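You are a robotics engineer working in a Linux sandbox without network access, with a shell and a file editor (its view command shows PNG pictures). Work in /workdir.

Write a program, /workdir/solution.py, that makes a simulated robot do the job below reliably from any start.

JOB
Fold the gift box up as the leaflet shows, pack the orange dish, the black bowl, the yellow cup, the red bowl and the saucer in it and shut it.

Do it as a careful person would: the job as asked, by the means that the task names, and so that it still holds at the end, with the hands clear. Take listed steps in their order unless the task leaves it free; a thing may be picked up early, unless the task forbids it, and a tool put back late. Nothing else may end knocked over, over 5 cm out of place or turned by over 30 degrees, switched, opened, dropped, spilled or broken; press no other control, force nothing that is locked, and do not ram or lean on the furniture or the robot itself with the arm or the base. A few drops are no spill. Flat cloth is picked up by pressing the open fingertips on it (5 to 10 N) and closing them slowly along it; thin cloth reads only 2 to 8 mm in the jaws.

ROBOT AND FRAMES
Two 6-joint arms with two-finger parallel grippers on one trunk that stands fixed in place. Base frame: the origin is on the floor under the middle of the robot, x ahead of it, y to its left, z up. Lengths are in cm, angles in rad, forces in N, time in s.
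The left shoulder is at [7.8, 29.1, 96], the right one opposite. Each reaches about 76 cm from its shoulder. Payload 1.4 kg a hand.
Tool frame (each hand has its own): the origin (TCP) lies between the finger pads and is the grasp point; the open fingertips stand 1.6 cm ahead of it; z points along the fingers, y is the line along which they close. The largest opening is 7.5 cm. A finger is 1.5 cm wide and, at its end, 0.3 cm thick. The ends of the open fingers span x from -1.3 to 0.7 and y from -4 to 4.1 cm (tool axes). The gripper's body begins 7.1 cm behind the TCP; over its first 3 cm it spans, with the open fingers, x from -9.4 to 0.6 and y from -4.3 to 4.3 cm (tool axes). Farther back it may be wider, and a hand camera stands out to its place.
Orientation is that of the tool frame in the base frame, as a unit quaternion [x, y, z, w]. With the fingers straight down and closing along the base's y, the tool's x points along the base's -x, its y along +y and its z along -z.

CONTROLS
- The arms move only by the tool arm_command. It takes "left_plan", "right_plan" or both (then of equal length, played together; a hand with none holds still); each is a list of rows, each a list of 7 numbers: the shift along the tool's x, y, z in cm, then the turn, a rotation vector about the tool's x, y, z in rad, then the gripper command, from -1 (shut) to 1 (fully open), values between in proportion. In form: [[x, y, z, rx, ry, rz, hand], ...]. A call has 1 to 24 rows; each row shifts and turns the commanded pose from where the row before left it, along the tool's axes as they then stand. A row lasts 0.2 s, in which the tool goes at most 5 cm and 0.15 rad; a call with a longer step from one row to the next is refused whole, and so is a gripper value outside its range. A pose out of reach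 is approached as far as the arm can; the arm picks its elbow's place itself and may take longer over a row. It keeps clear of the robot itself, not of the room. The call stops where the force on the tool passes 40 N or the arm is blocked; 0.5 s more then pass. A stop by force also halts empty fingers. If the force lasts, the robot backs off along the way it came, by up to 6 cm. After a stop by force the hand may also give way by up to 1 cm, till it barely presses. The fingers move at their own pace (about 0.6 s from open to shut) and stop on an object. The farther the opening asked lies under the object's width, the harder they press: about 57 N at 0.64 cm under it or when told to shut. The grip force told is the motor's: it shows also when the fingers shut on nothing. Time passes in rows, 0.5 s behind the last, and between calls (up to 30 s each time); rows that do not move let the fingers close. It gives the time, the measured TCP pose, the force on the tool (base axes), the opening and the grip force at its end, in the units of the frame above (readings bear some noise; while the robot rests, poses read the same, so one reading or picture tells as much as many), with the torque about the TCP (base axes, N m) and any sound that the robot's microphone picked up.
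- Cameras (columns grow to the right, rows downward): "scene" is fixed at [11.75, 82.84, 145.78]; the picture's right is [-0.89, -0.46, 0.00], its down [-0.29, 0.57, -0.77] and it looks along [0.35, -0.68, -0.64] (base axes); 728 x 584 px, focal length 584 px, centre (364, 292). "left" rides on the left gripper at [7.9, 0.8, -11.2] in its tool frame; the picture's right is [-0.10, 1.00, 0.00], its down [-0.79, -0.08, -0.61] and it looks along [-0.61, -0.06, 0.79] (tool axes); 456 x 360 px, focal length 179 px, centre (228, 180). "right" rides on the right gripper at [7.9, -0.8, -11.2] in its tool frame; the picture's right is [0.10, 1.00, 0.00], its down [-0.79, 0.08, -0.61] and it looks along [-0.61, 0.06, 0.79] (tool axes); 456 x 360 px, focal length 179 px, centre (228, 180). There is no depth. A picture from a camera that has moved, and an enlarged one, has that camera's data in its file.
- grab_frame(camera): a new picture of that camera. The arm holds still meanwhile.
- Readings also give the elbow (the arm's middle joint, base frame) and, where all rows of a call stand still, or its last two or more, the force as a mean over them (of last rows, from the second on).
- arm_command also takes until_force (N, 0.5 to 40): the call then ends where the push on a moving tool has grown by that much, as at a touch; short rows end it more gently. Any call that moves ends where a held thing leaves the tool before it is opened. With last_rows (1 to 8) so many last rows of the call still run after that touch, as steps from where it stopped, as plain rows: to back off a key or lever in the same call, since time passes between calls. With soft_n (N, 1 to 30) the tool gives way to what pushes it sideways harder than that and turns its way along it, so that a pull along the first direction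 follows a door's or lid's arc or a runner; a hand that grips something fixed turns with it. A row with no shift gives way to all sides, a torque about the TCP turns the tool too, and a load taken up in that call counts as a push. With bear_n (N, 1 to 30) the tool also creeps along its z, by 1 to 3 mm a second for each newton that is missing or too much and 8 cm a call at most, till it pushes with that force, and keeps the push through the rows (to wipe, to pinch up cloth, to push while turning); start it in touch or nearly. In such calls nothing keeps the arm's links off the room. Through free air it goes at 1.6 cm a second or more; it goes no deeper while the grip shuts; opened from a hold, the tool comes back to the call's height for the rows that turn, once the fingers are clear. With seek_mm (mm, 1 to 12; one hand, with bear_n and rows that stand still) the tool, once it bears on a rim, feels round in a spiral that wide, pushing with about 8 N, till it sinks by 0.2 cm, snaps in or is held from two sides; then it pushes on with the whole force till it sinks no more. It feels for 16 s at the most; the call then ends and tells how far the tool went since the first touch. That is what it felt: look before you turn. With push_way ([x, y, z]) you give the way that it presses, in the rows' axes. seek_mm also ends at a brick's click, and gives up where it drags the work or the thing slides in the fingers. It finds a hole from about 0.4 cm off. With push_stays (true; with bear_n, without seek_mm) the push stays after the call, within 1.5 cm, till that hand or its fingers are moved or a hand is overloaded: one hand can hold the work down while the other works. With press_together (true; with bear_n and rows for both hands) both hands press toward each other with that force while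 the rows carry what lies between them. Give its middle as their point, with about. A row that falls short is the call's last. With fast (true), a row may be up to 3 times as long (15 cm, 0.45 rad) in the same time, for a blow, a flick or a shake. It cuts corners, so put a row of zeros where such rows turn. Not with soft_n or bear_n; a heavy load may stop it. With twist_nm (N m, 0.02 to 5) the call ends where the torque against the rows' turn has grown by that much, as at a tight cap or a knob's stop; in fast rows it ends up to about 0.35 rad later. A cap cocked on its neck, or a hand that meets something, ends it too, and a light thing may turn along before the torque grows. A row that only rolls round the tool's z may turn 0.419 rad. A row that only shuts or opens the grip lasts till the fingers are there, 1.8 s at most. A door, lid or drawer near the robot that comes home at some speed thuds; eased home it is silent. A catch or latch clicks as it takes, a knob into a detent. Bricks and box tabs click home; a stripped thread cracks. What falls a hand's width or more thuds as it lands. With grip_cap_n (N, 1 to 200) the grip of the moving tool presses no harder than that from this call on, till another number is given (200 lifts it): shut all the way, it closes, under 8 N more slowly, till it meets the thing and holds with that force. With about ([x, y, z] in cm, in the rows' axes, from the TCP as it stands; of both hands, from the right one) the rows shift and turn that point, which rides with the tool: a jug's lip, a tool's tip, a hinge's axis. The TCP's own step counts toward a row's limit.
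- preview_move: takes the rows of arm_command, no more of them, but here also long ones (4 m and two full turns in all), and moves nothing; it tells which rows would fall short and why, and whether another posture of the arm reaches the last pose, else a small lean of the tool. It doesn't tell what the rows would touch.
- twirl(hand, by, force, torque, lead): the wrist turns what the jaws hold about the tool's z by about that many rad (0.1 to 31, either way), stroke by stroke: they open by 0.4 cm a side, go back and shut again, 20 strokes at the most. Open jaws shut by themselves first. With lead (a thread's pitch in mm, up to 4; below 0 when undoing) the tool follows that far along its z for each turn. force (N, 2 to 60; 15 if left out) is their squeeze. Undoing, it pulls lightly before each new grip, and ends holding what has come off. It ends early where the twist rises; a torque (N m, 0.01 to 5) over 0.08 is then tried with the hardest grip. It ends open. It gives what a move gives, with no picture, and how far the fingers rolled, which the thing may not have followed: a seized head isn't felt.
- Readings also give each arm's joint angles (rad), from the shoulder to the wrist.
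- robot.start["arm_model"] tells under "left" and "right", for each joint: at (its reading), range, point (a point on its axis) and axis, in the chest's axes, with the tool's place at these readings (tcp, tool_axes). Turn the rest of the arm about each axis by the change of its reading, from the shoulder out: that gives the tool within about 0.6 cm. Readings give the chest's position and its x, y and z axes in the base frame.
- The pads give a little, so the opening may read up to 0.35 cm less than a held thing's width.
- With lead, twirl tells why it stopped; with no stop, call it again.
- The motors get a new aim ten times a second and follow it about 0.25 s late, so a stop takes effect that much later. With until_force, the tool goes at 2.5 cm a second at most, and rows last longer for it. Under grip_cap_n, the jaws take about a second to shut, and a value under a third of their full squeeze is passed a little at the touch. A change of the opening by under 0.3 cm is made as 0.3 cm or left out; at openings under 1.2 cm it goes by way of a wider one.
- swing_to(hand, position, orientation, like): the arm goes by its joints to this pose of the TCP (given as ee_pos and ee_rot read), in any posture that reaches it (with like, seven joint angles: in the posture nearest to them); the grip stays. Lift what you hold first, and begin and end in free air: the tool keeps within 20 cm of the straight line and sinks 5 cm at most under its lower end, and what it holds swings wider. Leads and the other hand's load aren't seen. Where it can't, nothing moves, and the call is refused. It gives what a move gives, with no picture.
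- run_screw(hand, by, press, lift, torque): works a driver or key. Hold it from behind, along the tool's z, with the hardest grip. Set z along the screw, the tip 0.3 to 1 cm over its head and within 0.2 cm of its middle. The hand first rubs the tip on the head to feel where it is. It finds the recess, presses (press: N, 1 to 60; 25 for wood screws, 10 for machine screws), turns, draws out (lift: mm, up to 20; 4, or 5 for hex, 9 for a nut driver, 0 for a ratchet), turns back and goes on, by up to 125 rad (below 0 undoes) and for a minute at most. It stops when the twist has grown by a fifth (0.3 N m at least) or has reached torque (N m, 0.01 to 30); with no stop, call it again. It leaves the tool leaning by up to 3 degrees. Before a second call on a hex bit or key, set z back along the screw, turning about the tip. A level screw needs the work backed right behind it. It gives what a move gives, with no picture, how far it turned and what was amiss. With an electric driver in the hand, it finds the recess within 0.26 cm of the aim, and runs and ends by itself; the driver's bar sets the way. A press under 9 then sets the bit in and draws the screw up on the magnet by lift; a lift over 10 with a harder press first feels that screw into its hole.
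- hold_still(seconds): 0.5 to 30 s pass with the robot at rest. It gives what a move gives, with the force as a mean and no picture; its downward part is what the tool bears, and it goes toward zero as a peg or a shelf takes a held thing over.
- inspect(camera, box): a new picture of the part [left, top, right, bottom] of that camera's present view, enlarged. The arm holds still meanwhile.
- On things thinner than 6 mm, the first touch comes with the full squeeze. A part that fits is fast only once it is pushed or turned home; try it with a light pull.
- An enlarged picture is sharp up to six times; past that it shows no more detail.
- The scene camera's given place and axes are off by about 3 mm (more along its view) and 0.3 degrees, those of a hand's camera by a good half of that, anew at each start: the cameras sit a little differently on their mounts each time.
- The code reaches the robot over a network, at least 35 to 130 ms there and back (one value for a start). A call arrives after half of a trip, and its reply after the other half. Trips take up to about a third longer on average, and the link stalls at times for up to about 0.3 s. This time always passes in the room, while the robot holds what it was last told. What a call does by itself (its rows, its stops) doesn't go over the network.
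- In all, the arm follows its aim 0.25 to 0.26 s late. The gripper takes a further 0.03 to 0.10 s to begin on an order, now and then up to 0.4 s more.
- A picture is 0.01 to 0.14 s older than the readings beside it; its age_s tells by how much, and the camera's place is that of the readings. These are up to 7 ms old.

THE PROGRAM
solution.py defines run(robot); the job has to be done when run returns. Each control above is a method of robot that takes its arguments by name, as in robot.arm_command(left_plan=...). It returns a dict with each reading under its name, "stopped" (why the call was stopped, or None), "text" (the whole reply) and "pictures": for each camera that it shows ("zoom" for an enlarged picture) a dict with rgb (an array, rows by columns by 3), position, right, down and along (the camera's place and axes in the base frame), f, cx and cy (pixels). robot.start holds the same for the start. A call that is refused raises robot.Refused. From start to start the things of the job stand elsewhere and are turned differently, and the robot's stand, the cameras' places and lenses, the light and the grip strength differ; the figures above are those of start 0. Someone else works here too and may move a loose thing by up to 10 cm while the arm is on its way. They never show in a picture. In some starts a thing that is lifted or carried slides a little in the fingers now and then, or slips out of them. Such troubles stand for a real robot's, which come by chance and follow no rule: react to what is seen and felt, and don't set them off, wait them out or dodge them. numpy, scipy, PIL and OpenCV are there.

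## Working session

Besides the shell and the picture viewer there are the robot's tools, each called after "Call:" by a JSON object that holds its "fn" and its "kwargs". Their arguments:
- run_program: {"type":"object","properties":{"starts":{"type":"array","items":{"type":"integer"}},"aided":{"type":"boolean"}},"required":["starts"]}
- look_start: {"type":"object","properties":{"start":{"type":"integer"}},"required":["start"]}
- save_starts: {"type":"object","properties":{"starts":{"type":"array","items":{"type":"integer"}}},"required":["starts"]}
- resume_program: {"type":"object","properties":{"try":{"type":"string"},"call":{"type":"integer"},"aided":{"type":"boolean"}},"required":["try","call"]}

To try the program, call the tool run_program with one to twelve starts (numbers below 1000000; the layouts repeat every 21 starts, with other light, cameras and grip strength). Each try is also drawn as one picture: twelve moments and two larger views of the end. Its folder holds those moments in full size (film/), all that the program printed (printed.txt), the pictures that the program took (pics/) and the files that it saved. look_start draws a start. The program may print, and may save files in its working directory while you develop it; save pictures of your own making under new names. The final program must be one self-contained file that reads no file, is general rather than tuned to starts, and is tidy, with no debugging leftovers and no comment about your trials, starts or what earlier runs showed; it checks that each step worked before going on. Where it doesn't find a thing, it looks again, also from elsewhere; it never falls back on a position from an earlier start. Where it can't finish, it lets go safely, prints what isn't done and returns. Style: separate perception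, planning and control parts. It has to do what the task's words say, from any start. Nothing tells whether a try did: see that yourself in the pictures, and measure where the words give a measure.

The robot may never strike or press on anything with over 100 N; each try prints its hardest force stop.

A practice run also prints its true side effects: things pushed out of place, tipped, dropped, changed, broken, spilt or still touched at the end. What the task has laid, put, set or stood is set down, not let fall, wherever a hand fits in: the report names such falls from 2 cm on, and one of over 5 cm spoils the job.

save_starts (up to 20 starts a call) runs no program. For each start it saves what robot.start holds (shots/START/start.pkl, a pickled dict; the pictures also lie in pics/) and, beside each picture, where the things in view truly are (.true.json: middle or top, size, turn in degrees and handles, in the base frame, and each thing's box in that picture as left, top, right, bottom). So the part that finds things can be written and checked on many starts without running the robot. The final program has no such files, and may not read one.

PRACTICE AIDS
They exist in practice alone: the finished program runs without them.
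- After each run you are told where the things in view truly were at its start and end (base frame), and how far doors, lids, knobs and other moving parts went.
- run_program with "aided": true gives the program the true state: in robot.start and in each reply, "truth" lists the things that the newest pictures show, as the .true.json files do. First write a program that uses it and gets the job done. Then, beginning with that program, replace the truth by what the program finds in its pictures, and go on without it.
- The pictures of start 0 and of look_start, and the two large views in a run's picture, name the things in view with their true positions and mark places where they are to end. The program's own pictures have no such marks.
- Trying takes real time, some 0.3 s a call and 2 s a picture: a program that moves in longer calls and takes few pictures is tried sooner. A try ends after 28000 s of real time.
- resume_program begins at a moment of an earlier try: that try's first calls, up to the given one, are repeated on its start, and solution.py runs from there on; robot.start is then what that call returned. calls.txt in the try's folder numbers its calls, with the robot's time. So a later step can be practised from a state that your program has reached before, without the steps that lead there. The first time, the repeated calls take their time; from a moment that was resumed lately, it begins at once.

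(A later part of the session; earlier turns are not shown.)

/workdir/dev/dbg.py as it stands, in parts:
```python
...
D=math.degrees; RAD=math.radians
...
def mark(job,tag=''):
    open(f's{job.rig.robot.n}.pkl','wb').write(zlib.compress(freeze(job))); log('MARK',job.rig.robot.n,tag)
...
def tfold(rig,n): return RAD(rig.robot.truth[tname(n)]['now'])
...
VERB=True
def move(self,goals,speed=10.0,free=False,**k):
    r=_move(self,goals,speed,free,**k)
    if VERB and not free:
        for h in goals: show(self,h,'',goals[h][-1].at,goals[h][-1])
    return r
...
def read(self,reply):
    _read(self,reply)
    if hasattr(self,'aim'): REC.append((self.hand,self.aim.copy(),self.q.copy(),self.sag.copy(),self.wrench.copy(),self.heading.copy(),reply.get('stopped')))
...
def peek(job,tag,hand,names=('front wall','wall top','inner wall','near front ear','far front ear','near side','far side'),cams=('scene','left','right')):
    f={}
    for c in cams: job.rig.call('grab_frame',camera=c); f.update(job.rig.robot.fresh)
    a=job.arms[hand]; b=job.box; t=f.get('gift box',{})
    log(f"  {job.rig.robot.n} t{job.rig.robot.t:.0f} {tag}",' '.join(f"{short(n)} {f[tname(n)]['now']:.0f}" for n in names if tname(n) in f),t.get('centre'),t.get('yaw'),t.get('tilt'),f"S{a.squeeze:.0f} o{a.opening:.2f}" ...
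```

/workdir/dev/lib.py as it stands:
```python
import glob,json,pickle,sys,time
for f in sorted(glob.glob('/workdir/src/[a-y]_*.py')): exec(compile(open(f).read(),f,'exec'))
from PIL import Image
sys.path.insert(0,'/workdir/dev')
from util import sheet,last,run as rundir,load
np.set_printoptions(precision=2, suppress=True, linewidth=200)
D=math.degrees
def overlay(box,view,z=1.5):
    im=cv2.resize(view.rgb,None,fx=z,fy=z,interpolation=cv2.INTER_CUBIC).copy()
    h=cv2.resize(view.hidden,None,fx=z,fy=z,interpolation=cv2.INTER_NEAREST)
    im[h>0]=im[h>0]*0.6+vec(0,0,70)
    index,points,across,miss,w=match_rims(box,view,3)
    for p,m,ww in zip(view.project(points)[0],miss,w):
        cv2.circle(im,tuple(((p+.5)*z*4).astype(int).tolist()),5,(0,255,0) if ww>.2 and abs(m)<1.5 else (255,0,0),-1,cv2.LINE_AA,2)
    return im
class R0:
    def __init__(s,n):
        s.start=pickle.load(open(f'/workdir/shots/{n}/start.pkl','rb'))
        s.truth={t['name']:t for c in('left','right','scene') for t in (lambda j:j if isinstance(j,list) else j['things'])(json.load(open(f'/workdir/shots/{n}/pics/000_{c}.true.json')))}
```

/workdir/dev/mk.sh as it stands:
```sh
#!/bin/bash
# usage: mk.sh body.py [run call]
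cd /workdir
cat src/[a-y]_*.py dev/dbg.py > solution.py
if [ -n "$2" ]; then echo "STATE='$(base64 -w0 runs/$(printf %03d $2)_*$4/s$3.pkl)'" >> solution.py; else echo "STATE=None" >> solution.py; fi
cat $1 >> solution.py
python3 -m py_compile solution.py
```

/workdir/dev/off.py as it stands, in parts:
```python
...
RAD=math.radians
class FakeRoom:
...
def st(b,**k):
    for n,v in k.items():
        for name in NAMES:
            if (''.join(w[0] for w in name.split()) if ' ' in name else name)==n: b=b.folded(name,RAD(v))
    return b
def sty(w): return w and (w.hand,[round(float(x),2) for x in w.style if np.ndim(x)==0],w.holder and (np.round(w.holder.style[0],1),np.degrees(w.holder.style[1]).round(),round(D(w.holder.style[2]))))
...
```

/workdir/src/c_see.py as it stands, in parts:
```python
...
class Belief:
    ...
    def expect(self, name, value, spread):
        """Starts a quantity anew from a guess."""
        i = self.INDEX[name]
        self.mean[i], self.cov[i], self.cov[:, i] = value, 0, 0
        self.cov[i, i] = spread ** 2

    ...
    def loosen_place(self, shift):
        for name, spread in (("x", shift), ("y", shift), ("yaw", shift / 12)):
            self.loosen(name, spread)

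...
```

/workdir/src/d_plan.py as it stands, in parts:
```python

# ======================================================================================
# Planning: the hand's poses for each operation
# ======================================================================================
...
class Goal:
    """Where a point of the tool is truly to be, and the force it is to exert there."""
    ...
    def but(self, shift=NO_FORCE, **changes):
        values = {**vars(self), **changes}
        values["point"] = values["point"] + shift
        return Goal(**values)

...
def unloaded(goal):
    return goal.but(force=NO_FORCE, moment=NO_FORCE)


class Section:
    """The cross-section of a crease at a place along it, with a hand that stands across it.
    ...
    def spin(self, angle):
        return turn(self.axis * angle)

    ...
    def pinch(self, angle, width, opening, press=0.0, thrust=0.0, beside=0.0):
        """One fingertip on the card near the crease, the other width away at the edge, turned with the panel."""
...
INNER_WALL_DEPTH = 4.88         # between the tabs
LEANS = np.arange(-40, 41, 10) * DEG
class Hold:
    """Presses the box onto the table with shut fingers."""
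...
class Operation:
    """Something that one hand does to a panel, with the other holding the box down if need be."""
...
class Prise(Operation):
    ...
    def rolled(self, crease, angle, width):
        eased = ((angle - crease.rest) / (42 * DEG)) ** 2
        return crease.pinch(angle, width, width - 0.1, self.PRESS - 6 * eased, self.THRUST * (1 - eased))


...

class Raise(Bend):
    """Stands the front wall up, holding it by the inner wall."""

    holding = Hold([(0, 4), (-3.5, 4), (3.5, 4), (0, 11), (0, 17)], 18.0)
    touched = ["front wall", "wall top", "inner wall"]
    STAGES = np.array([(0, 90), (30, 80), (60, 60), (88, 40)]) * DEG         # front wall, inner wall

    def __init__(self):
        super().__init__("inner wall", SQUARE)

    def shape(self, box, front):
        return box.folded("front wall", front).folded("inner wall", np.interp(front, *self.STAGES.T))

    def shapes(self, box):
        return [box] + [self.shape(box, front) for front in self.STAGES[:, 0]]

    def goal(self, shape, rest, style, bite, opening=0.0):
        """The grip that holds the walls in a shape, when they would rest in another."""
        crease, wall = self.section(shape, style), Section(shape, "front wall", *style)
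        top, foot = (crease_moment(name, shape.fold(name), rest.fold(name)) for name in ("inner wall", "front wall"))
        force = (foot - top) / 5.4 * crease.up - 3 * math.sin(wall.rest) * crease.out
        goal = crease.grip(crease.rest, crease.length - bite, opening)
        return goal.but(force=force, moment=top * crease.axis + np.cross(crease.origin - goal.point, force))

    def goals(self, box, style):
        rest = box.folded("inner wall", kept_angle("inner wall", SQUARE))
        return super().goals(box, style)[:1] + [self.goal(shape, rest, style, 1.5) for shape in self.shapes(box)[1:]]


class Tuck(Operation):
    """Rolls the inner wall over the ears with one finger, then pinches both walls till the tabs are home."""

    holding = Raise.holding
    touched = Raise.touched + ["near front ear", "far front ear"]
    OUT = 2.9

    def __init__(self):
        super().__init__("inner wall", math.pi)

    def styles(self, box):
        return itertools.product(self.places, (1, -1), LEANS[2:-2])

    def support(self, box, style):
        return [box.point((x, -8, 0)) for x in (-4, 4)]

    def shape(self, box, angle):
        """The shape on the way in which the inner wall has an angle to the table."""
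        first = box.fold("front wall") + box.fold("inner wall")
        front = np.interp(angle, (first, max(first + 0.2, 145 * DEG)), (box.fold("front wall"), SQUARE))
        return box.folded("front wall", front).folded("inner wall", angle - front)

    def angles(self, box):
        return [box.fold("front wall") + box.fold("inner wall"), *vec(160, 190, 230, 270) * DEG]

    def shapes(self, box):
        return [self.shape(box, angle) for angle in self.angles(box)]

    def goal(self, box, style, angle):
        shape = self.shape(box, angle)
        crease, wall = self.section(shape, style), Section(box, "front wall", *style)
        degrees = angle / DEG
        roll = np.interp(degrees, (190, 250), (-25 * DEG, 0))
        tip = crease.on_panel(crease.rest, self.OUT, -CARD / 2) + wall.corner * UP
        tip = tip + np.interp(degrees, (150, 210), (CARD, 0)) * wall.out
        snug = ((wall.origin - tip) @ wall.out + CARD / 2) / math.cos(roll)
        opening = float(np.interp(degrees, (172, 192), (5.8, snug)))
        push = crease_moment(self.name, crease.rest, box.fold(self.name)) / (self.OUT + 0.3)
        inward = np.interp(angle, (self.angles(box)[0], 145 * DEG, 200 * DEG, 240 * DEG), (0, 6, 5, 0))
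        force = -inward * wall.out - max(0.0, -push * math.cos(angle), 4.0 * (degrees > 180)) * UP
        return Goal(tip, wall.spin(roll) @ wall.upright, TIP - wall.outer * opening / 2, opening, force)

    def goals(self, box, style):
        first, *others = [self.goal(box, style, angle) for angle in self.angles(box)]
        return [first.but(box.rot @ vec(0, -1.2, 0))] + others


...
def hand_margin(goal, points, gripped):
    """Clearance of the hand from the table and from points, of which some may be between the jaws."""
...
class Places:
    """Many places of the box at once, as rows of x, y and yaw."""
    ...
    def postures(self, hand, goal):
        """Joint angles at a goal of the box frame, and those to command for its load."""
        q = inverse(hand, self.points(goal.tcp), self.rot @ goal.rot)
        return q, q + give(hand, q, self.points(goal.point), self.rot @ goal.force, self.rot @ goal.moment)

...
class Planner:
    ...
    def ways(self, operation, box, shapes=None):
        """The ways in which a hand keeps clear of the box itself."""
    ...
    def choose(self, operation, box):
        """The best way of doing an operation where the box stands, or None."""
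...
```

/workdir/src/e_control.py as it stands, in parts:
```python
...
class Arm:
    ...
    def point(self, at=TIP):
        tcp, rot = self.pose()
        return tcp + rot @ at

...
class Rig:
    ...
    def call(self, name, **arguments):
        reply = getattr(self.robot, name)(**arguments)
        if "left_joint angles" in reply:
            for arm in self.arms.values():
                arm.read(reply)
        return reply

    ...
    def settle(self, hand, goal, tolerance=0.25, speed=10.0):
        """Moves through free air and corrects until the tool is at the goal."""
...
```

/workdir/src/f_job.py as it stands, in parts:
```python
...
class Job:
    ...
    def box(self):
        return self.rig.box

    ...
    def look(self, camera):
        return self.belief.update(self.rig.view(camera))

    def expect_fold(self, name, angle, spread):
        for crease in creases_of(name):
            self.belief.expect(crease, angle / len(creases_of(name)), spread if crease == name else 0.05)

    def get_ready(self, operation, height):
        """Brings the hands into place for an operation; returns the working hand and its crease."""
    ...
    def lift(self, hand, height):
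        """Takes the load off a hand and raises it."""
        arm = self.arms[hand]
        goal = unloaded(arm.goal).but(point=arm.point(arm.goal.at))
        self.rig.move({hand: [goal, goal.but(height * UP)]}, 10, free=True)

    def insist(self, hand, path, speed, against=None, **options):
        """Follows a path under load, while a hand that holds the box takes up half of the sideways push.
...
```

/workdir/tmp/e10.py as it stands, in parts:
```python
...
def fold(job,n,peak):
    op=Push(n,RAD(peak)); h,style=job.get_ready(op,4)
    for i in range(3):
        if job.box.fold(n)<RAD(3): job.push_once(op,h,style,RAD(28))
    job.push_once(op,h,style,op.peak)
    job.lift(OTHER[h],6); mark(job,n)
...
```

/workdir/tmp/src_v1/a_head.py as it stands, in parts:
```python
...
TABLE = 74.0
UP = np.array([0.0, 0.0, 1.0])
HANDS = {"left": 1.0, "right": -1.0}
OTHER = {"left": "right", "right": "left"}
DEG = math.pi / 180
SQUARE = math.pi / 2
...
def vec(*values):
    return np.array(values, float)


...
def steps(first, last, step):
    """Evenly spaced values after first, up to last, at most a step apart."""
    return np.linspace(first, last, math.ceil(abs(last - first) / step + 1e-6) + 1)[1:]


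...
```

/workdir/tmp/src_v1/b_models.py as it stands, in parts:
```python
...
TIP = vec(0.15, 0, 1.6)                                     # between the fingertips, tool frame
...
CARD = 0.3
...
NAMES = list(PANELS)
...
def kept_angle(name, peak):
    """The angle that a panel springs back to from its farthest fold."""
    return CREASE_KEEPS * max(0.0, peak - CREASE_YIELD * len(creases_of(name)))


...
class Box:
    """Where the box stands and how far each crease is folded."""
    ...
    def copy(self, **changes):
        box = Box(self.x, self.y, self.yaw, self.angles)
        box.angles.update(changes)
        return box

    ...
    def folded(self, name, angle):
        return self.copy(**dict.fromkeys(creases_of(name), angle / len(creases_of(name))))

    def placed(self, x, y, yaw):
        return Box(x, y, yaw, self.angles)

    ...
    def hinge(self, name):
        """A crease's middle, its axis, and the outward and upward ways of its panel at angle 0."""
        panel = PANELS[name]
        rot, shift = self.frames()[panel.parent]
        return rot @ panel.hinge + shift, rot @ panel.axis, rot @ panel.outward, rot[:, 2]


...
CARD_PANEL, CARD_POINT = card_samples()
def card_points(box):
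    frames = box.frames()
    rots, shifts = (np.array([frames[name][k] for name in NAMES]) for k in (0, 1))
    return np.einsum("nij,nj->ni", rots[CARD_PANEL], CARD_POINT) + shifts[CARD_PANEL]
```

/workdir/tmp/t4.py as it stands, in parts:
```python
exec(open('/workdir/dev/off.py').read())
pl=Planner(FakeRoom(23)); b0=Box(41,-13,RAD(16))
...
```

Call:
{"fn": "resume_program", "kwargs": {"try": "039_start10", "call": 181, "aided": true}}

```text
start 10: the program ran to its end; ended at 406 s after 45 calls; force stops 0; side effects: market is still touched; market front is still touched; market inner is still touched; picture: runs/041_start10/film.png
truly, at the start (base frame, cm): gift box middle [40.1, -16.2, 74.1], turned 5.0 degrees; orange dish middle [41.8, -42.2, 74.9], turned -41.0 degrees; gift box inside top [40.1, -16.0, 74.3], turned 5.0 degrees; black bowl middle [30.1, -39.9, 75.0], turned -173.0 degrees; yellow cup middle [54.6, -53.0, 75.1], turned 9.0 degrees; red bowl middle [59.4, 13.5, 75.0], turned -95.0 degrees; saucer middle [48.7, 35.3, 74.8], turned -85.0 degrees; gift box lid flap middle [37.4, 15.9, 74.1], turned to 0.0 degrees (shut 90.0, open 0.0); gift box left front ear middle [30.4, -28.3, 74.1], turned to -0.0 degrees (shut 90.0, open 0.0); gift box left lid wing middle [28.6, 5.2, 74.1], turned to 0.0 degrees (shut 90.0, open 0.0); gift box lid middle [38.3, 5.7, 74.1], turned to 0.0 degrees (shut 90.0, open 0.0); gift box inner wall middle [41.5, -33.1, 74.1], turned to -0.0 degrees (shut 90.0, open 0.0); gift box right lid wing middle [47.9, 6.8, 74.1], turned to 0.0 degrees (shut 90.0, open 0.0); gift box wall top middle [41.3, -30.3, 74.1], turned to -0.0 degrees (shut 90.0, open 0.0); gift box front wall middle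 [41.0, -27.4, 74.1], turned to -0.0 degrees (shut 90.0, open 0.0)
truly, at the end (base frame, cm): gift box middle [41.0, -13.8, 74.9], turned 19.0 degrees; orange dish middle [41.8, -42.2, 74.9], turned -41.0 degrees; gift box inside top [41.0, -13.7, 75.1], turned 19.0 degrees; black bowl middle [30.1, -39.9, 75.0], turned -173.0 degrees; yellow cup middle [54.6, -53.0, 75.1], turned 9.0 degrees; red bowl middle [59.4, 13.5, 75.0], turned -95.0 degrees; saucer middle [48.7, 35.3, 74.8], turned -85.0 degrees; gift box wall top middle [43.7, -21.7, 81.0], turned to 39.1 degrees (shut 90.0, open 0.0); gift box inner wall middle [43.0, -19.8, 79.6], turned to 93.0 degrees (shut 90.0, open 0.0); gift box left side middle [33.1, -16.3, 77.4], turned to 86.3 degrees (shut 90.0, open 0.0); gift box front wall middle [43.8, -22.0, 78.2], turned to 85.9 degrees (shut 90.0, open 0.0); gift box left front ear middle [38.5, -23.3, 78.3], turned to 89.1 degrees (shut 90.0, open 0.0); gift box left back ear middle [33.0, -7.4, 76.9], turned to 86.2 degrees (shut 90.0, open 0.0); gift box right side middle [48.8, -11.0, 77.6], turned to 87.3 degrees (shut 90.0, open 0.0); gift box back wall middle [37.4, -3.2, 74.2], turned to 4.7 degrees (shut 90.0, open 0.0); gift box right back ear middle [45.7, -0.3, 76.6], turned to -11.9 degrees (shut 90.0, open 0.0)
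truly, parts that move: gift box lid flap turns from 90 (shut) to 0 (open) degrees: 0 at the start, 0 to 0.1 on the way, 0.1 at the end; gift box left front ear turns from 90 (shut) to 0 (open) degrees: -0 at the start, -0 to 91.2 on the way, 89.1 at the end; gift box left lid wing turns from 90 (shut) to 0 (open) degrees: 0 at the start, 0 to 0.2 on the way, 0.2 at the end; gift box lid turns from 90 (shut) to 0 (open) degrees: 0 at the start, 0 to 0.9 on the way, 0.8 at the end; gift box inner wall turns from 90 (shut) to 0 (open) degrees: -0 at the start, -0 to 122.7 on the way, 93 at the end; gift box right lid wing turns from 90 (shut) to 0 (open) degrees: 0 at the start, 0 to 1.2 on the way, 1.2 at the end; gift box wall top turns from 90 (shut) to 0 (open) degrees: -0 at the start, -0.4 to 59.3 on the way, 39.1 at the end; gift box front wall turns from 90 (shut) to 0 (open) degrees: -0 at the start, -0 to 90.6 on the way, 85.9 at the end
```

```bash
cd /workdir; cut -c1-220 runs/041_start10/log.txt
```

```text
(-1.9798006564420483, -1.6798006564420482, (-5, -8.2), 30, 210, 210, np.float64(0.3055497416015015))
(-2.1498051673517726, -1.6998051673517725, (-6.5, -8.2), 45, 150, 0, np.float64(0.34476457269642746))
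(-2.2298790933047115, -1.7798790933047113, (-5, -8.2), 45, 150, 0, np.float64(0.34157738765238443))
184 t379 look sh0.82/82/3 box 40.9,-13.0,19/40.9,-13.0,19 fw 91/91 wt 58/58 iw 122/122 ns 78/88 nfe 86/90 nbe 87/87 fs 84/88 ffe 87/90 fbe -12
   CHEAT ['near side', 'far side'] True
  190 t383 above fw 91 wt 58 iw 122 nfe 90 ns 88 fs 88 [40.9, -13.0, 74.2] 19.0 0 S38 o0.00 [-5.1 -8.2  6.9] [-5.2 -8.1  6.8] [0. 0. 0.]
MARK 190 above
  194 t384 loose fw 90 wt 56 iw 121 nfe 90 ns 88 fs 88 [41.1, -13.0, 74.2] 19.0 0 S9 o0.97 [-0.5 -7.8  2.1] [-0.2 -7.8  2.3] [ 0.  0. -6.]
  198 t386 press 6 fw 90 wt 58 iw 120 nfe 90 ns 88 fs 88 [41.1, -13.0, 74.2] 19.0 0 S38 o0.00 [-6.1 -4.5  1.2] [-5.2 -8.1  6. ] [0. 3. 3.]
  202 t389 press 12 fw 90 wt 58 iw 120 nfe 90 ns 88 fs 88 [41.0, -13.0, 74.2] 19.0 0 S38 o0.00 [-5.9 -3.2  0.4] [-5.2 -8.1  6. ] [-1.  2. -3.]
  206 t393 press 18 fw 90 wt 58 iw 120 nfe 90 ns 88 fs 88 [41.0, -13.0, 74.2] 19.0 0 S38 o0.00 [-6.  -3.2  0.4] [-5.2 -8.1  6. ] [-1.  4. -8.]
207 STOP stopped in row 14 (left hand): the arm was blocked; the commanded pose is n
  210 t397 press 24 fw 90 wt 59 iw 120 nfe 90 ns 88 fs 88 [41.0, -13.0, 74.2] 19.0 0 S38 o0.00 [-5.7 -3.5  0.3] [-5.7 -3.5  0.3] [-0.  1.  2.]
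211 STOP stopped in row 12 (left hand): the arm was blocked; the commanded pose is n
  214 t400 press 30 fw 90 wt 59 iw 120 nfe 90 ns 88 fs 88 [41.0, -13.0, 74.2] 19.0 0 S38 o0.00 [-5.9 -4.   0.4] [-5.9 -4.   0.4] [-0.  1.  2.]
  218 t402 tight fw 90 wt 59 iw 120 nfe 90 ns 88 fs 88 [40.9, -13.0, 74.2] 19.0 0 S55 o0.82 [-0.7 -7.7  2.1] [-0.2 -7.8  2.3] [ 0.  0. -6.]
  222 t403 lifted fw 90 wt 59 iw 120 nfe 90 ns 88 fs 88 [40.9, -13.0, 74.2] 19.0 0 S55 o0.82 [-0.7 -7.7  2.1] [-0.2 -7.8  2.3] [ 0.  0. -6.]
  226 t406 free fw 86 wt 39 iw 93 nfe 89 ns 86 fs 87 [41.0, -13.8, 74.9] 19.0 5 S1 o2.64 [-0.9 -7.6  5.4] [-0.2 -7.8  5.3] [ 1. -0. -2.]
```

```bash
cd /workdir; cat > tmp/e18.py <<'E'
CHEAT=True; VERB=False
NM=('front wall','wall top','inner wall')
class PriseTop(Prise):
    FOOT=-0.3
    def section(self, box, style):
        crease = Operation.section(self, box, style)
        crease.length, crease.link = crease.length+crease.link, 0.0
        return crease
    def landing(self, crease, gap):
        width = crease.span + 1.6 * gap - self.FOOT
        goal = crease.pinch(crease.rest, width, width - 0.1, self.PRESS, (1 - gap) * self.THRUST / 2, gap)
        return goal.but(moment=goal.moment - self.PRESS / 2 * width * crease.axis)
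def prise(self, name):
        operation = PriseTop(name, self.box.fold(name) + 42 * DEG)
        hand, style = self.get_ready(operation, 4)
        arm, crease = self.arms[hand], operation.section(self.box, style)
        landing = operation.landing(crease, 1.0)
        self.rig.settle(hand, unloaded(landing).but(UP))
        self.rig.move({hand: [unloaded(landing), landing]}, 4, dwell=1)
        error = (arm.point(landing.at) - landing.point) * UP
        width, angle = crease.span - operation.FOOT, crease.rest + 3 * DEG
        path = [operation.landing(crease, gap) for gap in (0.7, 0.35, 0.0)]
        path += [operation.rolled(crease, a, width) for a in steps(crease.rest, angle, DEG)]
        done = self.insist(hand, [goal.but(error) for goal in path], 4, grip_cap_n=200)
        peek(self,'shut',hand,NM,(hand,))
        for _ in range(3):
            if done and arm.squeeze < 9.5:
                width, angle = width - 0.31, angle + DEG
                done = self.insist(hand, [operation.rolled(crease, angle, width).but(error)], 4, dwell=1)
                peek(self,'again',hand,NM,(hand,))
        while done and arm.squeeze > 1.5 and angle < operation.peak:
            angles = steps(angle, min(angle + 7 * DEG, operation.peak), DEG)
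            done = self.insist(hand, [operation.rolled(crease, a, width).but(error) for a in angles], 4)
            angle = angles[-1]
            peek(self,f'{D(angle):.0f}',hand,NM,(hand,))
        if done and arm.squeeze > 1.5:
            self.rig.call("hold_still", seconds=3)
        rest = max(crease.rest, kept_angle(name, angle))
        path = [crease.pinch(a, width, arm.grip, 10).but(error) for a in steps(angle, rest + 5 * DEG, 4 * DEG)]
        path += [path[-1].but(opening=width + gap, force=-6 * UP) for gap in (0.3, 0.6, 1.0, 1.5)]
        self.insist(hand, path + [unloaded(path[-1]).but(4 * UP)], 6)
        peek(self,'free',hand,NM,(hand,))
        self.expect_fold(name, 0.7 * rest, 10 * DEG)
        self.belief.loosen_place(0.4)
        self.look(hand)
def main(job):
    prise(job,'inner wall'); mark(job,'prised')
E
dev/mk.sh tmp/e18.py 36 21 start10
```

```text
(no output)
```

Call:
{"fn": "resume_program", "kwargs": {"try": "036_start10", "call": 21, "aided": true}}

```text
start 10: the program ran to its end; ended at 72 s after 21 calls; force stops 0; side effects: none; picture: runs/042_start10/film.png
truly, at the start (base frame, cm): gift box middle [40.1, -16.2, 74.1], turned 5.0 degrees; orange dish middle [41.8, -42.2, 74.9], turned -41.0 degrees; gift box inside top [40.1, -16.0, 74.3], turned 5.0 degrees; black bowl middle [30.1, -39.9, 75.0], turned -173.0 degrees; yellow cup middle [54.6, -53.0, 75.1], turned 9.0 degrees; red bowl middle [59.4, 13.5, 75.0], turned -95.0 degrees; saucer middle [48.7, 35.3, 74.8], turned -85.0 degrees; gift box lid flap middle [37.4, 15.9, 74.1], turned to 0.0 degrees (shut 90.0, open 0.0); gift box left front ear middle [30.4, -28.3, 74.1], turned to -0.0 degrees (shut 90.0, open 0.0); gift box left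 lid wing middle [28.6, 5.2, 74.1], turned to 0.0 degrees (shut 90.0, open 0.0); gift box lid middle [38.3, 5.7, 74.1], turned to 0.0 degrees (shut 90.0, open 0.0); gift box inner wall middle [41.5, -33.1, 74.1], turned to -0.0 degrees (shut 90.0, open 0.0); gift box right lid wing middle [47.9, 6.8, 74.1], turned to 0.0 degrees (shut 90.0, open 0.0); gift box wall top middle [41.3, -30.3, 74.1], turned to -0.0 degrees (shut 90.0, open 0.0); gift box front wall middle [41.0, -27.4, 74.1], turned to -0.0 degrees (shut 90.0, open 0.0)
truly, at the end (base frame, cm): gift box middle [42.2, -13.8, 74.2], turned 16.0 degrees; orange dish middle [41.8, -42.2, 74.9], turned -41.0 degrees; gift box inside top [42.2, -13.6, 74.3], turned 16.0 degrees; black bowl middle [30.1, -39.9, 75.0], turned -173.0 degrees; yellow cup middle [54.6, -53.0, 75.1], turned 9.0 degrees; red bowl middle [59.4, 13.5, 75.0], turned -95.0 degrees; saucer middle [48.7, 35.3, 74.8], turned -85.0 degrees; gift box inner wall middle [46.9, -30.1, 74.4], turned to -1.3 degrees (shut 90.0, open 0.0); gift box wall top middle [46.1, -27.4, 74.2], turned to 5.3 degrees (shut 90.0, open 0.0); gift box front wall middle [45.3, -24.6, 74.2], turned to -0.0 degrees (shut 90.0, open 0.0); gift box left front ear middle [35.5, -27.4, 75.7], turned to -0.0 degrees (shut 90.0, open 0.0); gift box right front ear middle [55.6, -21.7, 74.2], turned to 0.2 degrees (shut 90.0, open 0.0); gift box left side middle [32.4, -16.6, 75.7], turned to 37.2 degrees (shut 90.0, open 0.0); gift box right side middle [52.6, -10.8, 74.2], turned to 0.2 degrees (shut 90.0, open 0.0); gift box leaflet middle [71.5, -15.9, 87.3], turned -96.0 degrees; gift box back wall middle [39.2, -3.0, 74.1], turned to 0.0 degrees (shut 90.0, open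 0.0)
truly, parts that move: gift box lid flap turns from 90 (shut) to 0 (open) degrees: 0 at the start, 0 to 0 on the way, 0 at the end; gift box left front ear turns from 90 (shut) to 0 (open) degrees: -0 at the start, -0 to -0 on the way, -0 at the end; gift box left lid wing turns from 90 (shut) to 0 (open) degrees: 0 at the start, 0 to 0 on the way, 0 at the end; gift box lid turns from 90 (shut) to 0 (open) degrees: 0 at the start, 0 to 0 on the way, 0 at the end; gift box inner wall turns from 90 (shut) to 0 (open) degrees: -0 at the start, -1.3 to 14.2 on the way, -1.3 at the end; gift box right lid wing turns from 90 (shut) to 0 (open) degrees: 0 at the start, 0 to 0 on the way, 0 at the end; gift box wall top turns from 90 (shut) to 0 (open) degrees: -0 at the start, -0 to 21.1 on the way, 5.3 at the end; gift box front wall turns from 90 (shut) to 0 (open) degrees: -0 at the start, -0.2 to 0.1 on the way, -0 at the end
```

```bash
cd /workdir; cut -c1-220 runs/042_start10/log.txt
```

```text
 choose PriseTop inner wall ('right', [0.0, 1.0, 0.0], None) 0.1s
24 t51 look sh0.98/161/4 box 41.8,-13.6,15/42.2,-13.6,16 ns 38/37
  29 t57 shut fw -0 wt 2 iw 1 [42.3, -14.0, 74.2] 16.0 0 S10 o5.93 [ -0.1 -13.5   0.1] [ -0.  -13.5   0.1] [  0.   4. -19.]
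  31 t59 10 fw -0 wt 6 iw 6 [42.3, -14.0, 74.2] 16.0 0 S9 o5.90 [ -0.1 -13.5   0.2] [ -0.  -13.4   0.1] [  0.   4. -18.]
  33 t61 17 fw -0 wt 10 iw 9 [42.3, -14.0, 74.1] 16.0 0 S6 o5.87 [ -0.1 -13.5   0.2] [ -0.  -13.4   0. ] [  0.   3. -16.]
  35 t64 24 fw -0 wt 14 iw 13 [42.3, -14.0, 74.1] 16.0 0 S4 o5.81 [ -0.1 -13.4   0.2] [ -0.  -13.4   0. ] [  0.   2. -17.]
  37 t66 31 fw -0 wt 21 iw 14 [42.3, -14.0, 74.1] 16.0 0 S2 o5.76 [ -0.1 -13.4   0.2] [ -0.  -13.4  -0. ] [  0.   2. -15.]
  39 t68 38 fw -0 wt 5 iw -1 [42.3, -14.0, 74.1] 16.0 0 S0 o5.68 [ -0.2 -13.3   0.3] [ -0.  -13.4  -0.1] [  0.  -0. -14.]
  41 t72 free fw -0 wt 5 iw -1 [42.2, -13.8, 74.2] 16.0 0 S0 o7.36 [ -0.3 -13.5   4. ] [ -0.  -13.4   4.1] [0. 0. 0.]
42 t72 look sh0.97/129/1 box 41.7,-13.7,16/42.2,-13.8,16 wt 2±3/5 ns 38/37
MARK 42 prised
```

```bash
cd /workdir; cat > tmp/e19.py <<'E'
CHEAT=True; VERB=False
MY=19.0
class Deep(Operation):
    holding=Raise.holding; touched=Raise.touched
    def __init__(s): super().__init__('inner wall',RAD(120))
    def support(s,box,style): return [box.point((0,-8,0))]
    def shape(s,box,phi):
        front=np.interp(phi,(box.fold('inner wall'),s.peak),(box.fold('front wall'),RAD(15)))
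        return box.copy(**{'front wall':front,'wall top':max(0,phi-box.fold('inner wall')),'inner wall':box.fold('inner wall')})
    def shapes(s,box): return [s.shape(box,a) for a in s.angles(box)]
    def goal(s,box,style,phi,opening=0.0,rest=None):
        shape=s.shape(box,phi); c=s.section(shape,style)
        w=max(opening,0.6)
        point=c.origin+0.15*c.up-0.1*c.out
        top=0 if opening else MY*np.clip((phi-(rest or box.fold('inner wall')))/RAD(10),0,1)
        foot=MY*(shape.fold('front wall')-box.fold('front wall'))/RAD(40)
        rot=c.spin(phi-SQUARE)@c.upright
        return Goal(point,rot,TIP-c.outer*w/2,opening,(foot-top)/5.1*c.up+(0 if opening else 2)*rot[:,2],top*c.axis)
    def goals(s,box,style):
        return [s.goal(box,style,a) for a in s.angles(box)]
def main(job):
    op=Deep()
    hand,style=job.get_ready(op,8)
    holder,box=job.arms[OTHER[hand]].goal,job.box
    a0=box.fold('inner wall')
    g=op.goal(box,style,a0,2.0); g=g.but(point=g.point+(g.rot@(g.at-op.goal(box,style,a0).at)))
    job.rig.settle(hand,g.but(-1.2*g.rot[:,2]),0.15,8)
    peek(job,'astride',hand,cams=(hand,))
    job.insist(hand,[g.but(-1.2*g.rot[:,2],opening=1.0),op.goal(box,style,a0,1.0)],4,grip_cap_n=200,dwell=1); peek(job,'deep',hand,cams=(hand,))
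    job.insist(hand,[op.goal(box,style,a0)],4,dwell=3); peek(job,'shut',hand,cams=(hand,))
    a=a0
    for b in (60,80,100,120):
        job.insist(hand,[op.goal(box,style,x) for x in steps(a,RAD(b),4*DEG)],5,holder); a=RAD(b); peek(job,f'{b}',hand,cams=(hand,'scene'))
    job.rig.call('hold_still',seconds=5); peek(job,'held',hand,cams=(hand,'scene'))
    rest=RAD(85)
    sh=box.copy(**{'wall top':rest-RAD(30),'inner wall':RAD(30)})
    op2=Deep(); 
    def back(part,opening=0.0):
        phi=a+(rest-a)*part; front=RAD(15)+(box.fold('front wall')-RAD(15))*part
        c=op.section(box.folded('front wall',front),style); rot=c.spin(phi-SQUARE)@c.upright
        return Goal(c.origin+0.15*c.up+0.2*c.out,rot,TIP,opening)
    path=[back(p) for p in steps(0,1,.1)]+[back(1,o) for o in steps(0.3,2.4,.4)]
    job.insist(hand,path+[path[-1].but(-7*path[-1].rot[:,2])],6,holder); peek(job,'free',hand)
    for n in ('front wall','wall top','inner wall'): job.belief.expect(n,tfold(job.rig,n),.03)
    job.look(hand); job.lift(OTHER[hand],8); mark(job,'creased')
E
dev/mk.sh tmp/e19.py 38 136
```

```text
(no output)
```

Call:
{"fn": "resume_program", "kwargs": {"try": "038_start10", "call": 136, "aided": true}}

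```text
start 10: the program ran to its end; ended at 322 s after 0 calls; force stops 0; side effects: none; picture: runs/043_start10/film.png
truly, at the start (base frame, cm): gift box middle [40.1, -16.2, 74.1], turned 5.0 degrees; orange dish middle [41.8, -42.2, 74.9], turned -41.0 degrees; gift box inside top [40.1, -16.0, 74.3], turned 5.0 degrees; black bowl middle [30.1, -39.9, 75.0], turned -173.0 degrees; yellow cup middle [54.6, -53.0, 75.1], turned 9.0 degrees; red bowl middle [59.4, 13.5, 75.0], turned -95.0 degrees; saucer middle [48.7, 35.3, 74.8], turned -85.0 degrees; gift box lid flap middle [37.4, 15.9, 74.1], turned to 0.0 degrees (shut 90.0, open 0.0); gift box left front ear middle [30.4, -28.3, 74.1], turned to -0.0 degrees (shut 90.0, open 0.0); gift box left lid wing middle [28.6, 5.2, 74.1], turned to 0.0 degrees (shut 90.0, open 0.0); gift box lid middle [38.3, 5.7, 74.1], turned to 0.0 degrees (shut 90.0, open 0.0); gift box inner wall middle [41.5, -33.1, 74.1], turned to -0.0 degrees (shut 90.0, open 0.0); gift box right lid wing middle [47.9, 6.8, 74.1], turned to 0.0 degrees (shut 90.0, open 0.0); gift box wall top middle [41.3, -30.3, 74.1], turned to -0.0 degrees (shut 90.0, open 0.0); gift box front wall middle [41.0, -27.4, 74.1], turned to -0.0 degrees (shut 90.0, open 0.0)
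truly, at the end (base frame, cm): gift box middle [40.9, -13.0, 74.2], turned 19.0 degrees; orange dish middle [41.8, -42.2, 74.9], turned -41.0 degrees; gift box inside top [40.8, -12.8, 74.3], turned 19.0 degrees; black bowl middle [30.1, -39.9, 75.0], turned -173.0 degrees; yellow cup middle [54.6, -53.0, 75.1], turned 9.0 degrees; red bowl middle [59.4, 13.5, 75.0], turned -95.0 degrees; saucer middle [48.7, 35.3, 74.8], turned -85.0 degrees; gift box inner wall middle [44.8, -24.6, 81.2], turned to 35.9 degrees (shut 90.0, open 0.0); gift box wall top middle [44.7, -24.4, 78.5], turned to -0.4 degrees (shut 90.0, open 0.0); gift box lid middle [33.9, 7.8, 74.1], turned to 0.0 degrees (shut 90.0, open 0.0); gift box back wall middle [37.3, -2.3, 74.2], turned to -0.0 degrees (shut 90.0, open 0.0); gift box front wall middle [44.2, -22.7, 76.2], turned to 52.1 degrees (shut 90.0, open 0.0); gift box left back ear middle [32.5, -6.8, 77.3], turned to 86.6 degrees (shut 90.0, open 0.0); gift box left front ear middle [38.0, -22.9, 77.3], turned to 86.5 degrees (shut 90.0, open 0.0); gift box right front ear middle [48.9, -19.2, 77.0], turned to 86.4 degrees (shut 90.0, open 0.0); gift box right back ear middle [45.9, 0.5, 76.6], turned to -12.0 degrees (shut 90.0, open 0.0)
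truly, parts that move: gift box lid flap turns from 90 (shut) to 0 (open) degrees: 0 at the start, 0 to 0 on the way, 0 at the end; gift box left front ear turns from 90 (shut) to 0 (open) degrees: -0 at the start, -0 to 86.5 on the way, 86.5 at the end; gift box left lid wing turns from 90 (shut) to 0 (open) degrees: 0 at the start, 0 to 0 on the way, 0 at the end; gift box lid turns from 90 (shut) to 0 (open) degrees: 0 at the start, 0 to 0 on the way, 0 at the end; gift box inner wall turns from 90 (shut) to 0 (open) degrees: -0 at the start, -0 to 35.9 on the way, 35.9 at the end; gift box right lid wing turns from 90 (shut) to 0 (open) degrees: 0 at the start, 0 to 0 on the way, 0 at the end; gift box wall top turns from 90 (shut) to 0 (open) degrees: -0 at the start, -0.4 to -0 on the way, -0.4 at the end; gift box front wall turns from 90 (shut) to 0 (open) degrees: -0 at the start, -0 to 52.1 on the way, 52.1 at the end
```

```bash
cd /workdir; cut -c1-220 runs/043_start10/log.txt
```

```text
 choose Deep inner wall None 0.1s
Traceback (most recent call last):
  File "solution.py", line 1817, in run
    main(JOB)
    ~~~~^^^^^
  File "solution.py", line 1869, in main
    hand,style=job.get_ready(op,8)
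               ~~~~~~~~~~~~~^^^^^^
  File "solution.py", line 1544, in get_ready
    raise Failed(f"no way to reach the {operation.name}")
sol.Failed: no way to reach the inner wall
```

```bash
cd /workdir; cat > tmp/t5.py <<'E'
exec(open('/workdir/dev/off.py').read())
src=open('/workdir/tmp/e19.py').read(); exec(src[:src.index('def main')])
pl=Planner(FakeRoom(23)); b=st(Box(40.9,-13,RAD(19)),ns=78,fs=84,nfe=86,ffe=86,nbe=87,fbe=-12,fw=52); b.angles['inner wall']=RAD(36)
op=Deep()
ws=pl.ways(op,b); print(len(ws))
b0=b.placed(0,0,0)
for style in [(0,1,0),(0,-1,0)]:
    for g,s in zip(op.goals(b0,style),op.shapes(b0)):
        p=card_points(s); r=p[:,2]>TABLE+.6; gr=np.isin(CARD_PANEL,[NAMES.index(n) for n in op.touched])
        pl1=Places([(b.x,b.y,b.yaw)])
        print(style,g.point,round(hand_margin(g,p[r],gr[r]),2),[(h,pl1.postures(h,g)[0][0].round(2)) for h in HANDS])
E
python3 tmp/t5.py
```

```text
0
(0, 1, 0) [  0.   -11.63  78.18] 1.5 [('left', array([0.89,  nan,  nan,  nan, 1.58, 1.22])), ('right', array([ 0.15,  0.8 ,  1.44,  0.9 ,  1.54, -0.18]))]
(0, 1, 0) [  0.   -12.42  77.46] 1.5 [('left', array([0.87,  nan,  nan,  nan, 1.48, 1.21])), ('right', array([ 0.25,  0.79,  1.51,  0.82,  1.81, -0.09]))]
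(0, 1, 0) [  0.   -13.04  76.58] 0.65 [('left', array([0.84,  nan,  nan,  nan, 1.38, 1.22])), ('right', array([0.34, 0.85, 1.53, 0.77, 2.08, 0.01]))]
(0, 1, 0) [  0.   -13.46  75.59] -1.24 [('left', array([0.82, 1.44, 0.59, 0.38, 1.28, 1.27])), ('right', array([0.42, 0.96, 1.49, 0.78, 2.35, 0.13]))]
(0, -1, 0) [  0.   -11.63  78.18] 1.5 [('left', array([ 1.02,   nan,   nan,   nan,  1.58, -1.79])), ('right', array([0.1 , 0.51, 1.95, 0.69, 1.54, 2.91]))]
(0, -1, 0) [  0.   -12.42  77.46] 1.5 [('left', array([ 1.  ,   nan,   nan,   nan,  1.52, -1.8 ])), ('right', array([0.22, 0.51, 2.01, 0.6 , 1.81, 3.03]))]
(0, -1, 0) [  0.   -13.04  76.58] 0.35 [('left', array([ 0.99,   nan,   nan,   nan,  1.45, -1.79])), ('right', array([ 0.34,  0.58,  2.03,  0.54,  2.08, -3.13]))]
(0, -1, 0) [  0.   -13.46  75.59] -1.18 [('left', array([ 0.97,  1.23,  1.03,  0.12,  1.38, -1.76])), ('right', array([ 0.45,  0.72,  1.99,  0.54,  2.35, -2.98]))]
```

```bash
cd /workdir; cp src/d_plan.py tmp/d_plan_v2.py; cp src/f_job.py tmp/f_job_v2.py; python3 - <<'E'
s=open('src/d_plan.py').read()
a=s.index('class Raise(Bend):'); b=s.index('# ======================================================================================\n# Planning: reach')
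new='''class Tuck(Operation):
    """Pushes the front wall up with one fingertip, rolls its inner wall over the ears and pinches the two."""

    holding = Hold([(x, y) for x in (-3.5, 0, 3.5) for y in (0, 4)], 18.0)
    touched = ["front wall", "wall top", "inner wall", "near front ear", "far front ear"]
    OUT, ROLL = 2.4, -25 * DEG
    # The inner wall's angle to the table, the front wall's, the wall top's (degrees), the push inward and down
    STAGES = np.array([(16, 0, 0, 2, 0), (30, 4, 4, 4, -1.5), (55, 15, 10, 4, -1), (125, 90, 7, 3, 1.5),
                       (143, 90, 13, 5, 3.5), (180, 90, 52, 3.5, 7), (218, 90, 92, 2, 7), (255, 90, 90, 0, 7),
                       (270, 90, 85, 0, 8)])

    def __init__(self):
        super().__init__("inner wall", 3 * SQUARE)

    def styles(self, box):
        return itertools.product(self.places, (1, -1), LEANS[2:-2])

    def support(self, box, style):
        return [box.point((x, -8, 0)) for x in (-4, 4)]

    def stage(self, angle):
        return [np.interp(angle / DEG, self.STAGES[:, 0], column) for column in self.STAGES.T[1:]]

    def shape(self, box, angle):
        front, top = vec(*self.stage(angle)[:2]) * DEG
        return box.copy(**{"front wall": front, "wall top": top, "inner wall": angle - front - top})

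    def angles(self, box):
        return [box.fold("front wall") + box.fold("inner wall"), *vec(70, 125, 180, 230, 270) * DEG]

    def shapes(self, box):
        return [self.shape(box, angle) for angle in self.angles(box)]

    def goal(self, box, style, angle):
        degrees = angle / DEG
        wall = Section(box, "front wall", *style)
        corner = self.shape(box, angle).hinge("inner wall")[0] + style[0] * wall.axis
        roll = np.interp(degrees, (200, 255), (self.ROLL, 0))
        finger = wall.spin(max(angle, SQUARE + roll))
        tip = corner + wall.spin(angle) @ wall.out * INNER_WALL_DEPTH - finger @ wall.out * (INNER_WALL_DEPTH - self.OUT)
        tip += finger @ wall.out * max(0.0, TABLE + 0.3 - tip[2]) / math.cos(roll) + wall.corner * UP
        tip += np.interp(degrees, (150, 210), (CARD, 0)) * wall.out - finger @ UP * CARD / 2
        snug = ((wall.origin - tip) @ wall.out + CARD / 2) / math.cos(roll)
        opening = float(np.interp(degrees, (80, 130, 168, 188), (0, 5.0, 5.0, snug)))
        inward, down = self.stage(angle)[2:]
        return Goal(tip, wall.spin(roll) @ wall.upright, TIP - wall.outer * opening / 2, opening,
                    -inward * wall.out - down * UP)

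    def goals(self, box, style):
        first, *others = [self.goal(box, style, angle) for angle in self.angles(box)]
        return [first.but(box.rot @ vec(0, -1.5, 0))] + others


'''
open('src/d_plan.py','w').write(s[:a]+new+s[b:])
E
cat > tmp/t5.py <<'E'
exec(open('/workdir/dev/off.py').read())
pl=Planner(FakeRoom(23)); b=st(Box(40.9,-13,RAD(19)),ns=78,fs=84,nfe=86,ffe=86,nbe=87,fbe=-12); b.angles['inner wall']=RAD(16)
op=Tuck(); b0=b.placed(0,0,0)
for a in (16,25,40,55,70,100,125,143,160,180,200,218,240,255,270):
    g=op.goal(b0,(0,1,0),RAD(a)); print(a,g.point,round(g.opening,2),g.force)
print(len(pl.ways(op,b)),sty(pl.choose(op,b)))
E
python3 tmp/t5.py
```

```text
16 [  0.   -19.02  74.24] 0.0 [-0.  2. -0.]
25 [  0.   -18.27  74.24] 0.0 [0.   3.29 0.96]
40 [  0.   -17.5   75.89] 0.0 [0.  4.  1.3]
55 [  0.   -16.4   77.44] 0.0 [0. 4. 1.]
70 [  0.   -14.82  79.43] 0.0 [0.   3.79 0.46]
100 [  0.   -11.22  81.74] 2.0 [-0.    3.36 -0.61]
125 [ 0.   -7.63 81.98] 4.5 [-0.   3.  -1.5]
143 [ 0.   -6.99 81.48] 5.0 [-0.   5.  -3.5]
160 [ 0.   -6.37 80.8 ] 5.0 [-0.    4.31 -5.11]
180 [ 0.   -5.88 79.82] 3.94 [-0.   3.5 -7. ]
200 [ 0.   -5.76 78.77] 3.37 [-0.    2.71 -7.  ]
218 [ 0.   -6.01 77.87] 2.94 [-0.  2. -7.]
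240 [ 0.   -6.66 77.24] 2.18 [-0.    0.81 -7.  ]
255 [ 0.   -7.22 76.97] 1.6 [-0.  0. -7.]
270 [ 0.   -7.84 76.91] 0.98 [-0.  0. -8.]
60 ('right', [0.0, 1.0, 0.0], (array([0, 4]), array([-16., -16.,   0.]), 180))
```

```bash
cd /workdir; cat > tmp/e20.py <<'E'
CHEAT=True; VERB=False
def main(job):
    op=Tuck()
    hand, style = job.get_ready(op, 4)
    holder, box = job.arms[OTHER[hand]].goal, job.box
    job.rig.settle(hand, unloaded(op.goals(box, style)[0]), 0.4, 8)
    first, *_, last = op.angles(box)
    job.insist(hand,[op.goal(box,style,first)],4,holder,dwell=1,grip_cap_n=200)
    cuts=[first]+[RAD(a) for a in (30,55,90,125,150,175,200,220,240,255,270)]
    for a,b in zip(cuts,cuts[1:]):
        path = [op.goal(box, style, angle) for angle in steps(a, b, 3 * DEG)]
        job.insist(hand, path, 5, holder)
        peek(job,f'{D(b):.0f}',hand,cams=('scene',hand))
    g=path[-1].but(opening=0.0)
    job.insist(hand, [g], 5, holder, dwell=5); peek(job,'pinch',hand)
    mark(job,'pinched')
    path = [unloaded(g).but(opening=opening) for opening in steps(0.6, 2.6, 0.4)]
    job.insist(hand, path + [path[-1].but(7 * UP)], 7, holder); peek(job,'free',hand)
    mark(job,'free')
E
dev/mk.sh tmp/e20.py 38 120
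```

```text
(no output)
```

Call:
{"fn": "resume_program", "kwargs": {"try": "038_start10", "call": 120, "aided": true}}

```text
start 10: the program ran to its end; ended at 337 s after 51 calls; force stops 0; side effects: market is still touched; picture: runs/044_start10/film.png
truly, at the start (base frame, cm): gift box middle [40.1, -16.2, 74.1], turned 5.0 degrees; orange dish middle [41.8, -42.2, 74.9], turned -41.0 degrees; gift box inside top [40.1, -16.0, 74.3], turned 5.0 degrees; black bowl middle [30.1, -39.9, 75.0], turned -173.0 degrees; yellow cup middle [54.6, -53.0, 75.1], turned 9.0 degrees; red bowl middle [59.4, 13.5, 75.0], turned -95.0 degrees; saucer middle [48.7, 35.3, 74.8], turned -85.0 degrees; gift box lid flap middle [37.4, 15.9, 74.1], turned to 0.0 degrees (shut 90.0, open 0.0); gift box left front ear middle [30.4, -28.3, 74.1], turned to -0.0 degrees (shut 90.0, open 0.0); gift box left lid wing middle [28.6, 5.2, 74.1], turned to 0.0 degrees (shut 90.0, open 0.0); gift box lid middle [38.3, 5.7, 74.1], turned to 0.0 degrees (shut 90.0, open 0.0); gift box inner wall middle [41.5, -33.1, 74.1], turned to -0.0 degrees (shut 90.0, open 0.0); gift box right lid wing middle [47.9, 6.8, 74.1], turned to 0.0 degrees (shut 90.0, open 0.0); gift box wall top middle [41.3, -30.3, 74.1], turned to -0.0 degrees (shut 90.0, open 0.0); gift box front wall middle [41.0, -27.4, 74.1], turned to -0.0 degrees (shut 90.0, open 0.0)
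truly, at the end (base frame, cm): gift box middle [40.9, -12.9, 74.1], turned 19.0 degrees; orange dish middle [41.8, -42.2, 74.9], turned -41.0 degrees; gift box inside top [40.8, -12.8, 74.3], turned 19.0 degrees; black bowl middle [30.1, -39.9, 75.0], turned -173.0 degrees; yellow cup middle [54.6, -53.0, 75.1], turned 9.0 degrees; red bowl middle [59.4, 13.5, 75.0], turned -95.0 degrees; saucer middle [48.7, 35.3, 74.8], turned -85.0 degrees; gift box inner wall middle [44.1, -22.5, 80.4], turned to 73.5 degrees (shut 90.0, open 0.0); gift box back wall middle [37.3, -2.3, 74.2], turned to 0.2 degrees (shut 90.0, open 0.0); gift box left back ear middle [32.6, -6.7, 77.2], turned to 86.7 degrees (shut 90.0, open 0.0); gift box wall top middle [44.7, -24.2, 78.5], turned to 15.3 degrees (shut 90.0, open 0.0); gift box front wall middle [44.1, -22.6, 76.2], turned to 51.9 degrees (shut 90.0, open 0.0); gift box left side middle [32.7, -15.7, 76.7], turned to 78.9 degrees (shut 90.0, open 0.0); gift box right side middle [48.7, -10.3, 76.7], turned to 86.6 degrees (shut 90.0, open 0.0); gift box left front ear middle [38.1, -22.8, 77.2], turned to 86.5 degrees (shut 90.0, open 0.0); gift box right front ear middle [48.7, -19.3, 76.9], turned to 86.4 degrees (shut 90.0, open 0.0)
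truly, parts that move: gift box lid flap turns from 90 (shut) to 0 (open) degrees: 0 at the start, 0 to 0.1 on the way, 0.1 at the end; gift box left front ear turns from 90 (shut) to 0 (open) degrees: -0 at the start, -1.5 to 149.8 on the way, 86.5 at the end; gift box left lid wing turns from 90 (shut) to 0 (open) degrees: 0 at the start, 0 to 0.1 on the way, 0.1 at the end; gift box lid turns from 90 (shut) to 0 (open) degrees: 0 at the start, -0.1 to 2.6 on the way, -0.1 at the end; gift box inner wall turns from 90 (shut) to 0 (open) degrees: -0 at the start, -0 to 126.2 on the way, 73.5 at the end; gift box right lid wing turns from 90 (shut) to 0 (open) degrees: 0 at the start, 0 to 1.4 on the way, 1.2 at the end; gift box wall top turns from 90 (shut) to 0 (open) degrees: -0 at the start, -0.2 to 35.8 on the way, 15.3 at the end; gift box front wall turns from 90 (shut) to 0 (open) degrees: -0 at the start, -0.1 to 90.6 on the way, 51.9 at the end
```

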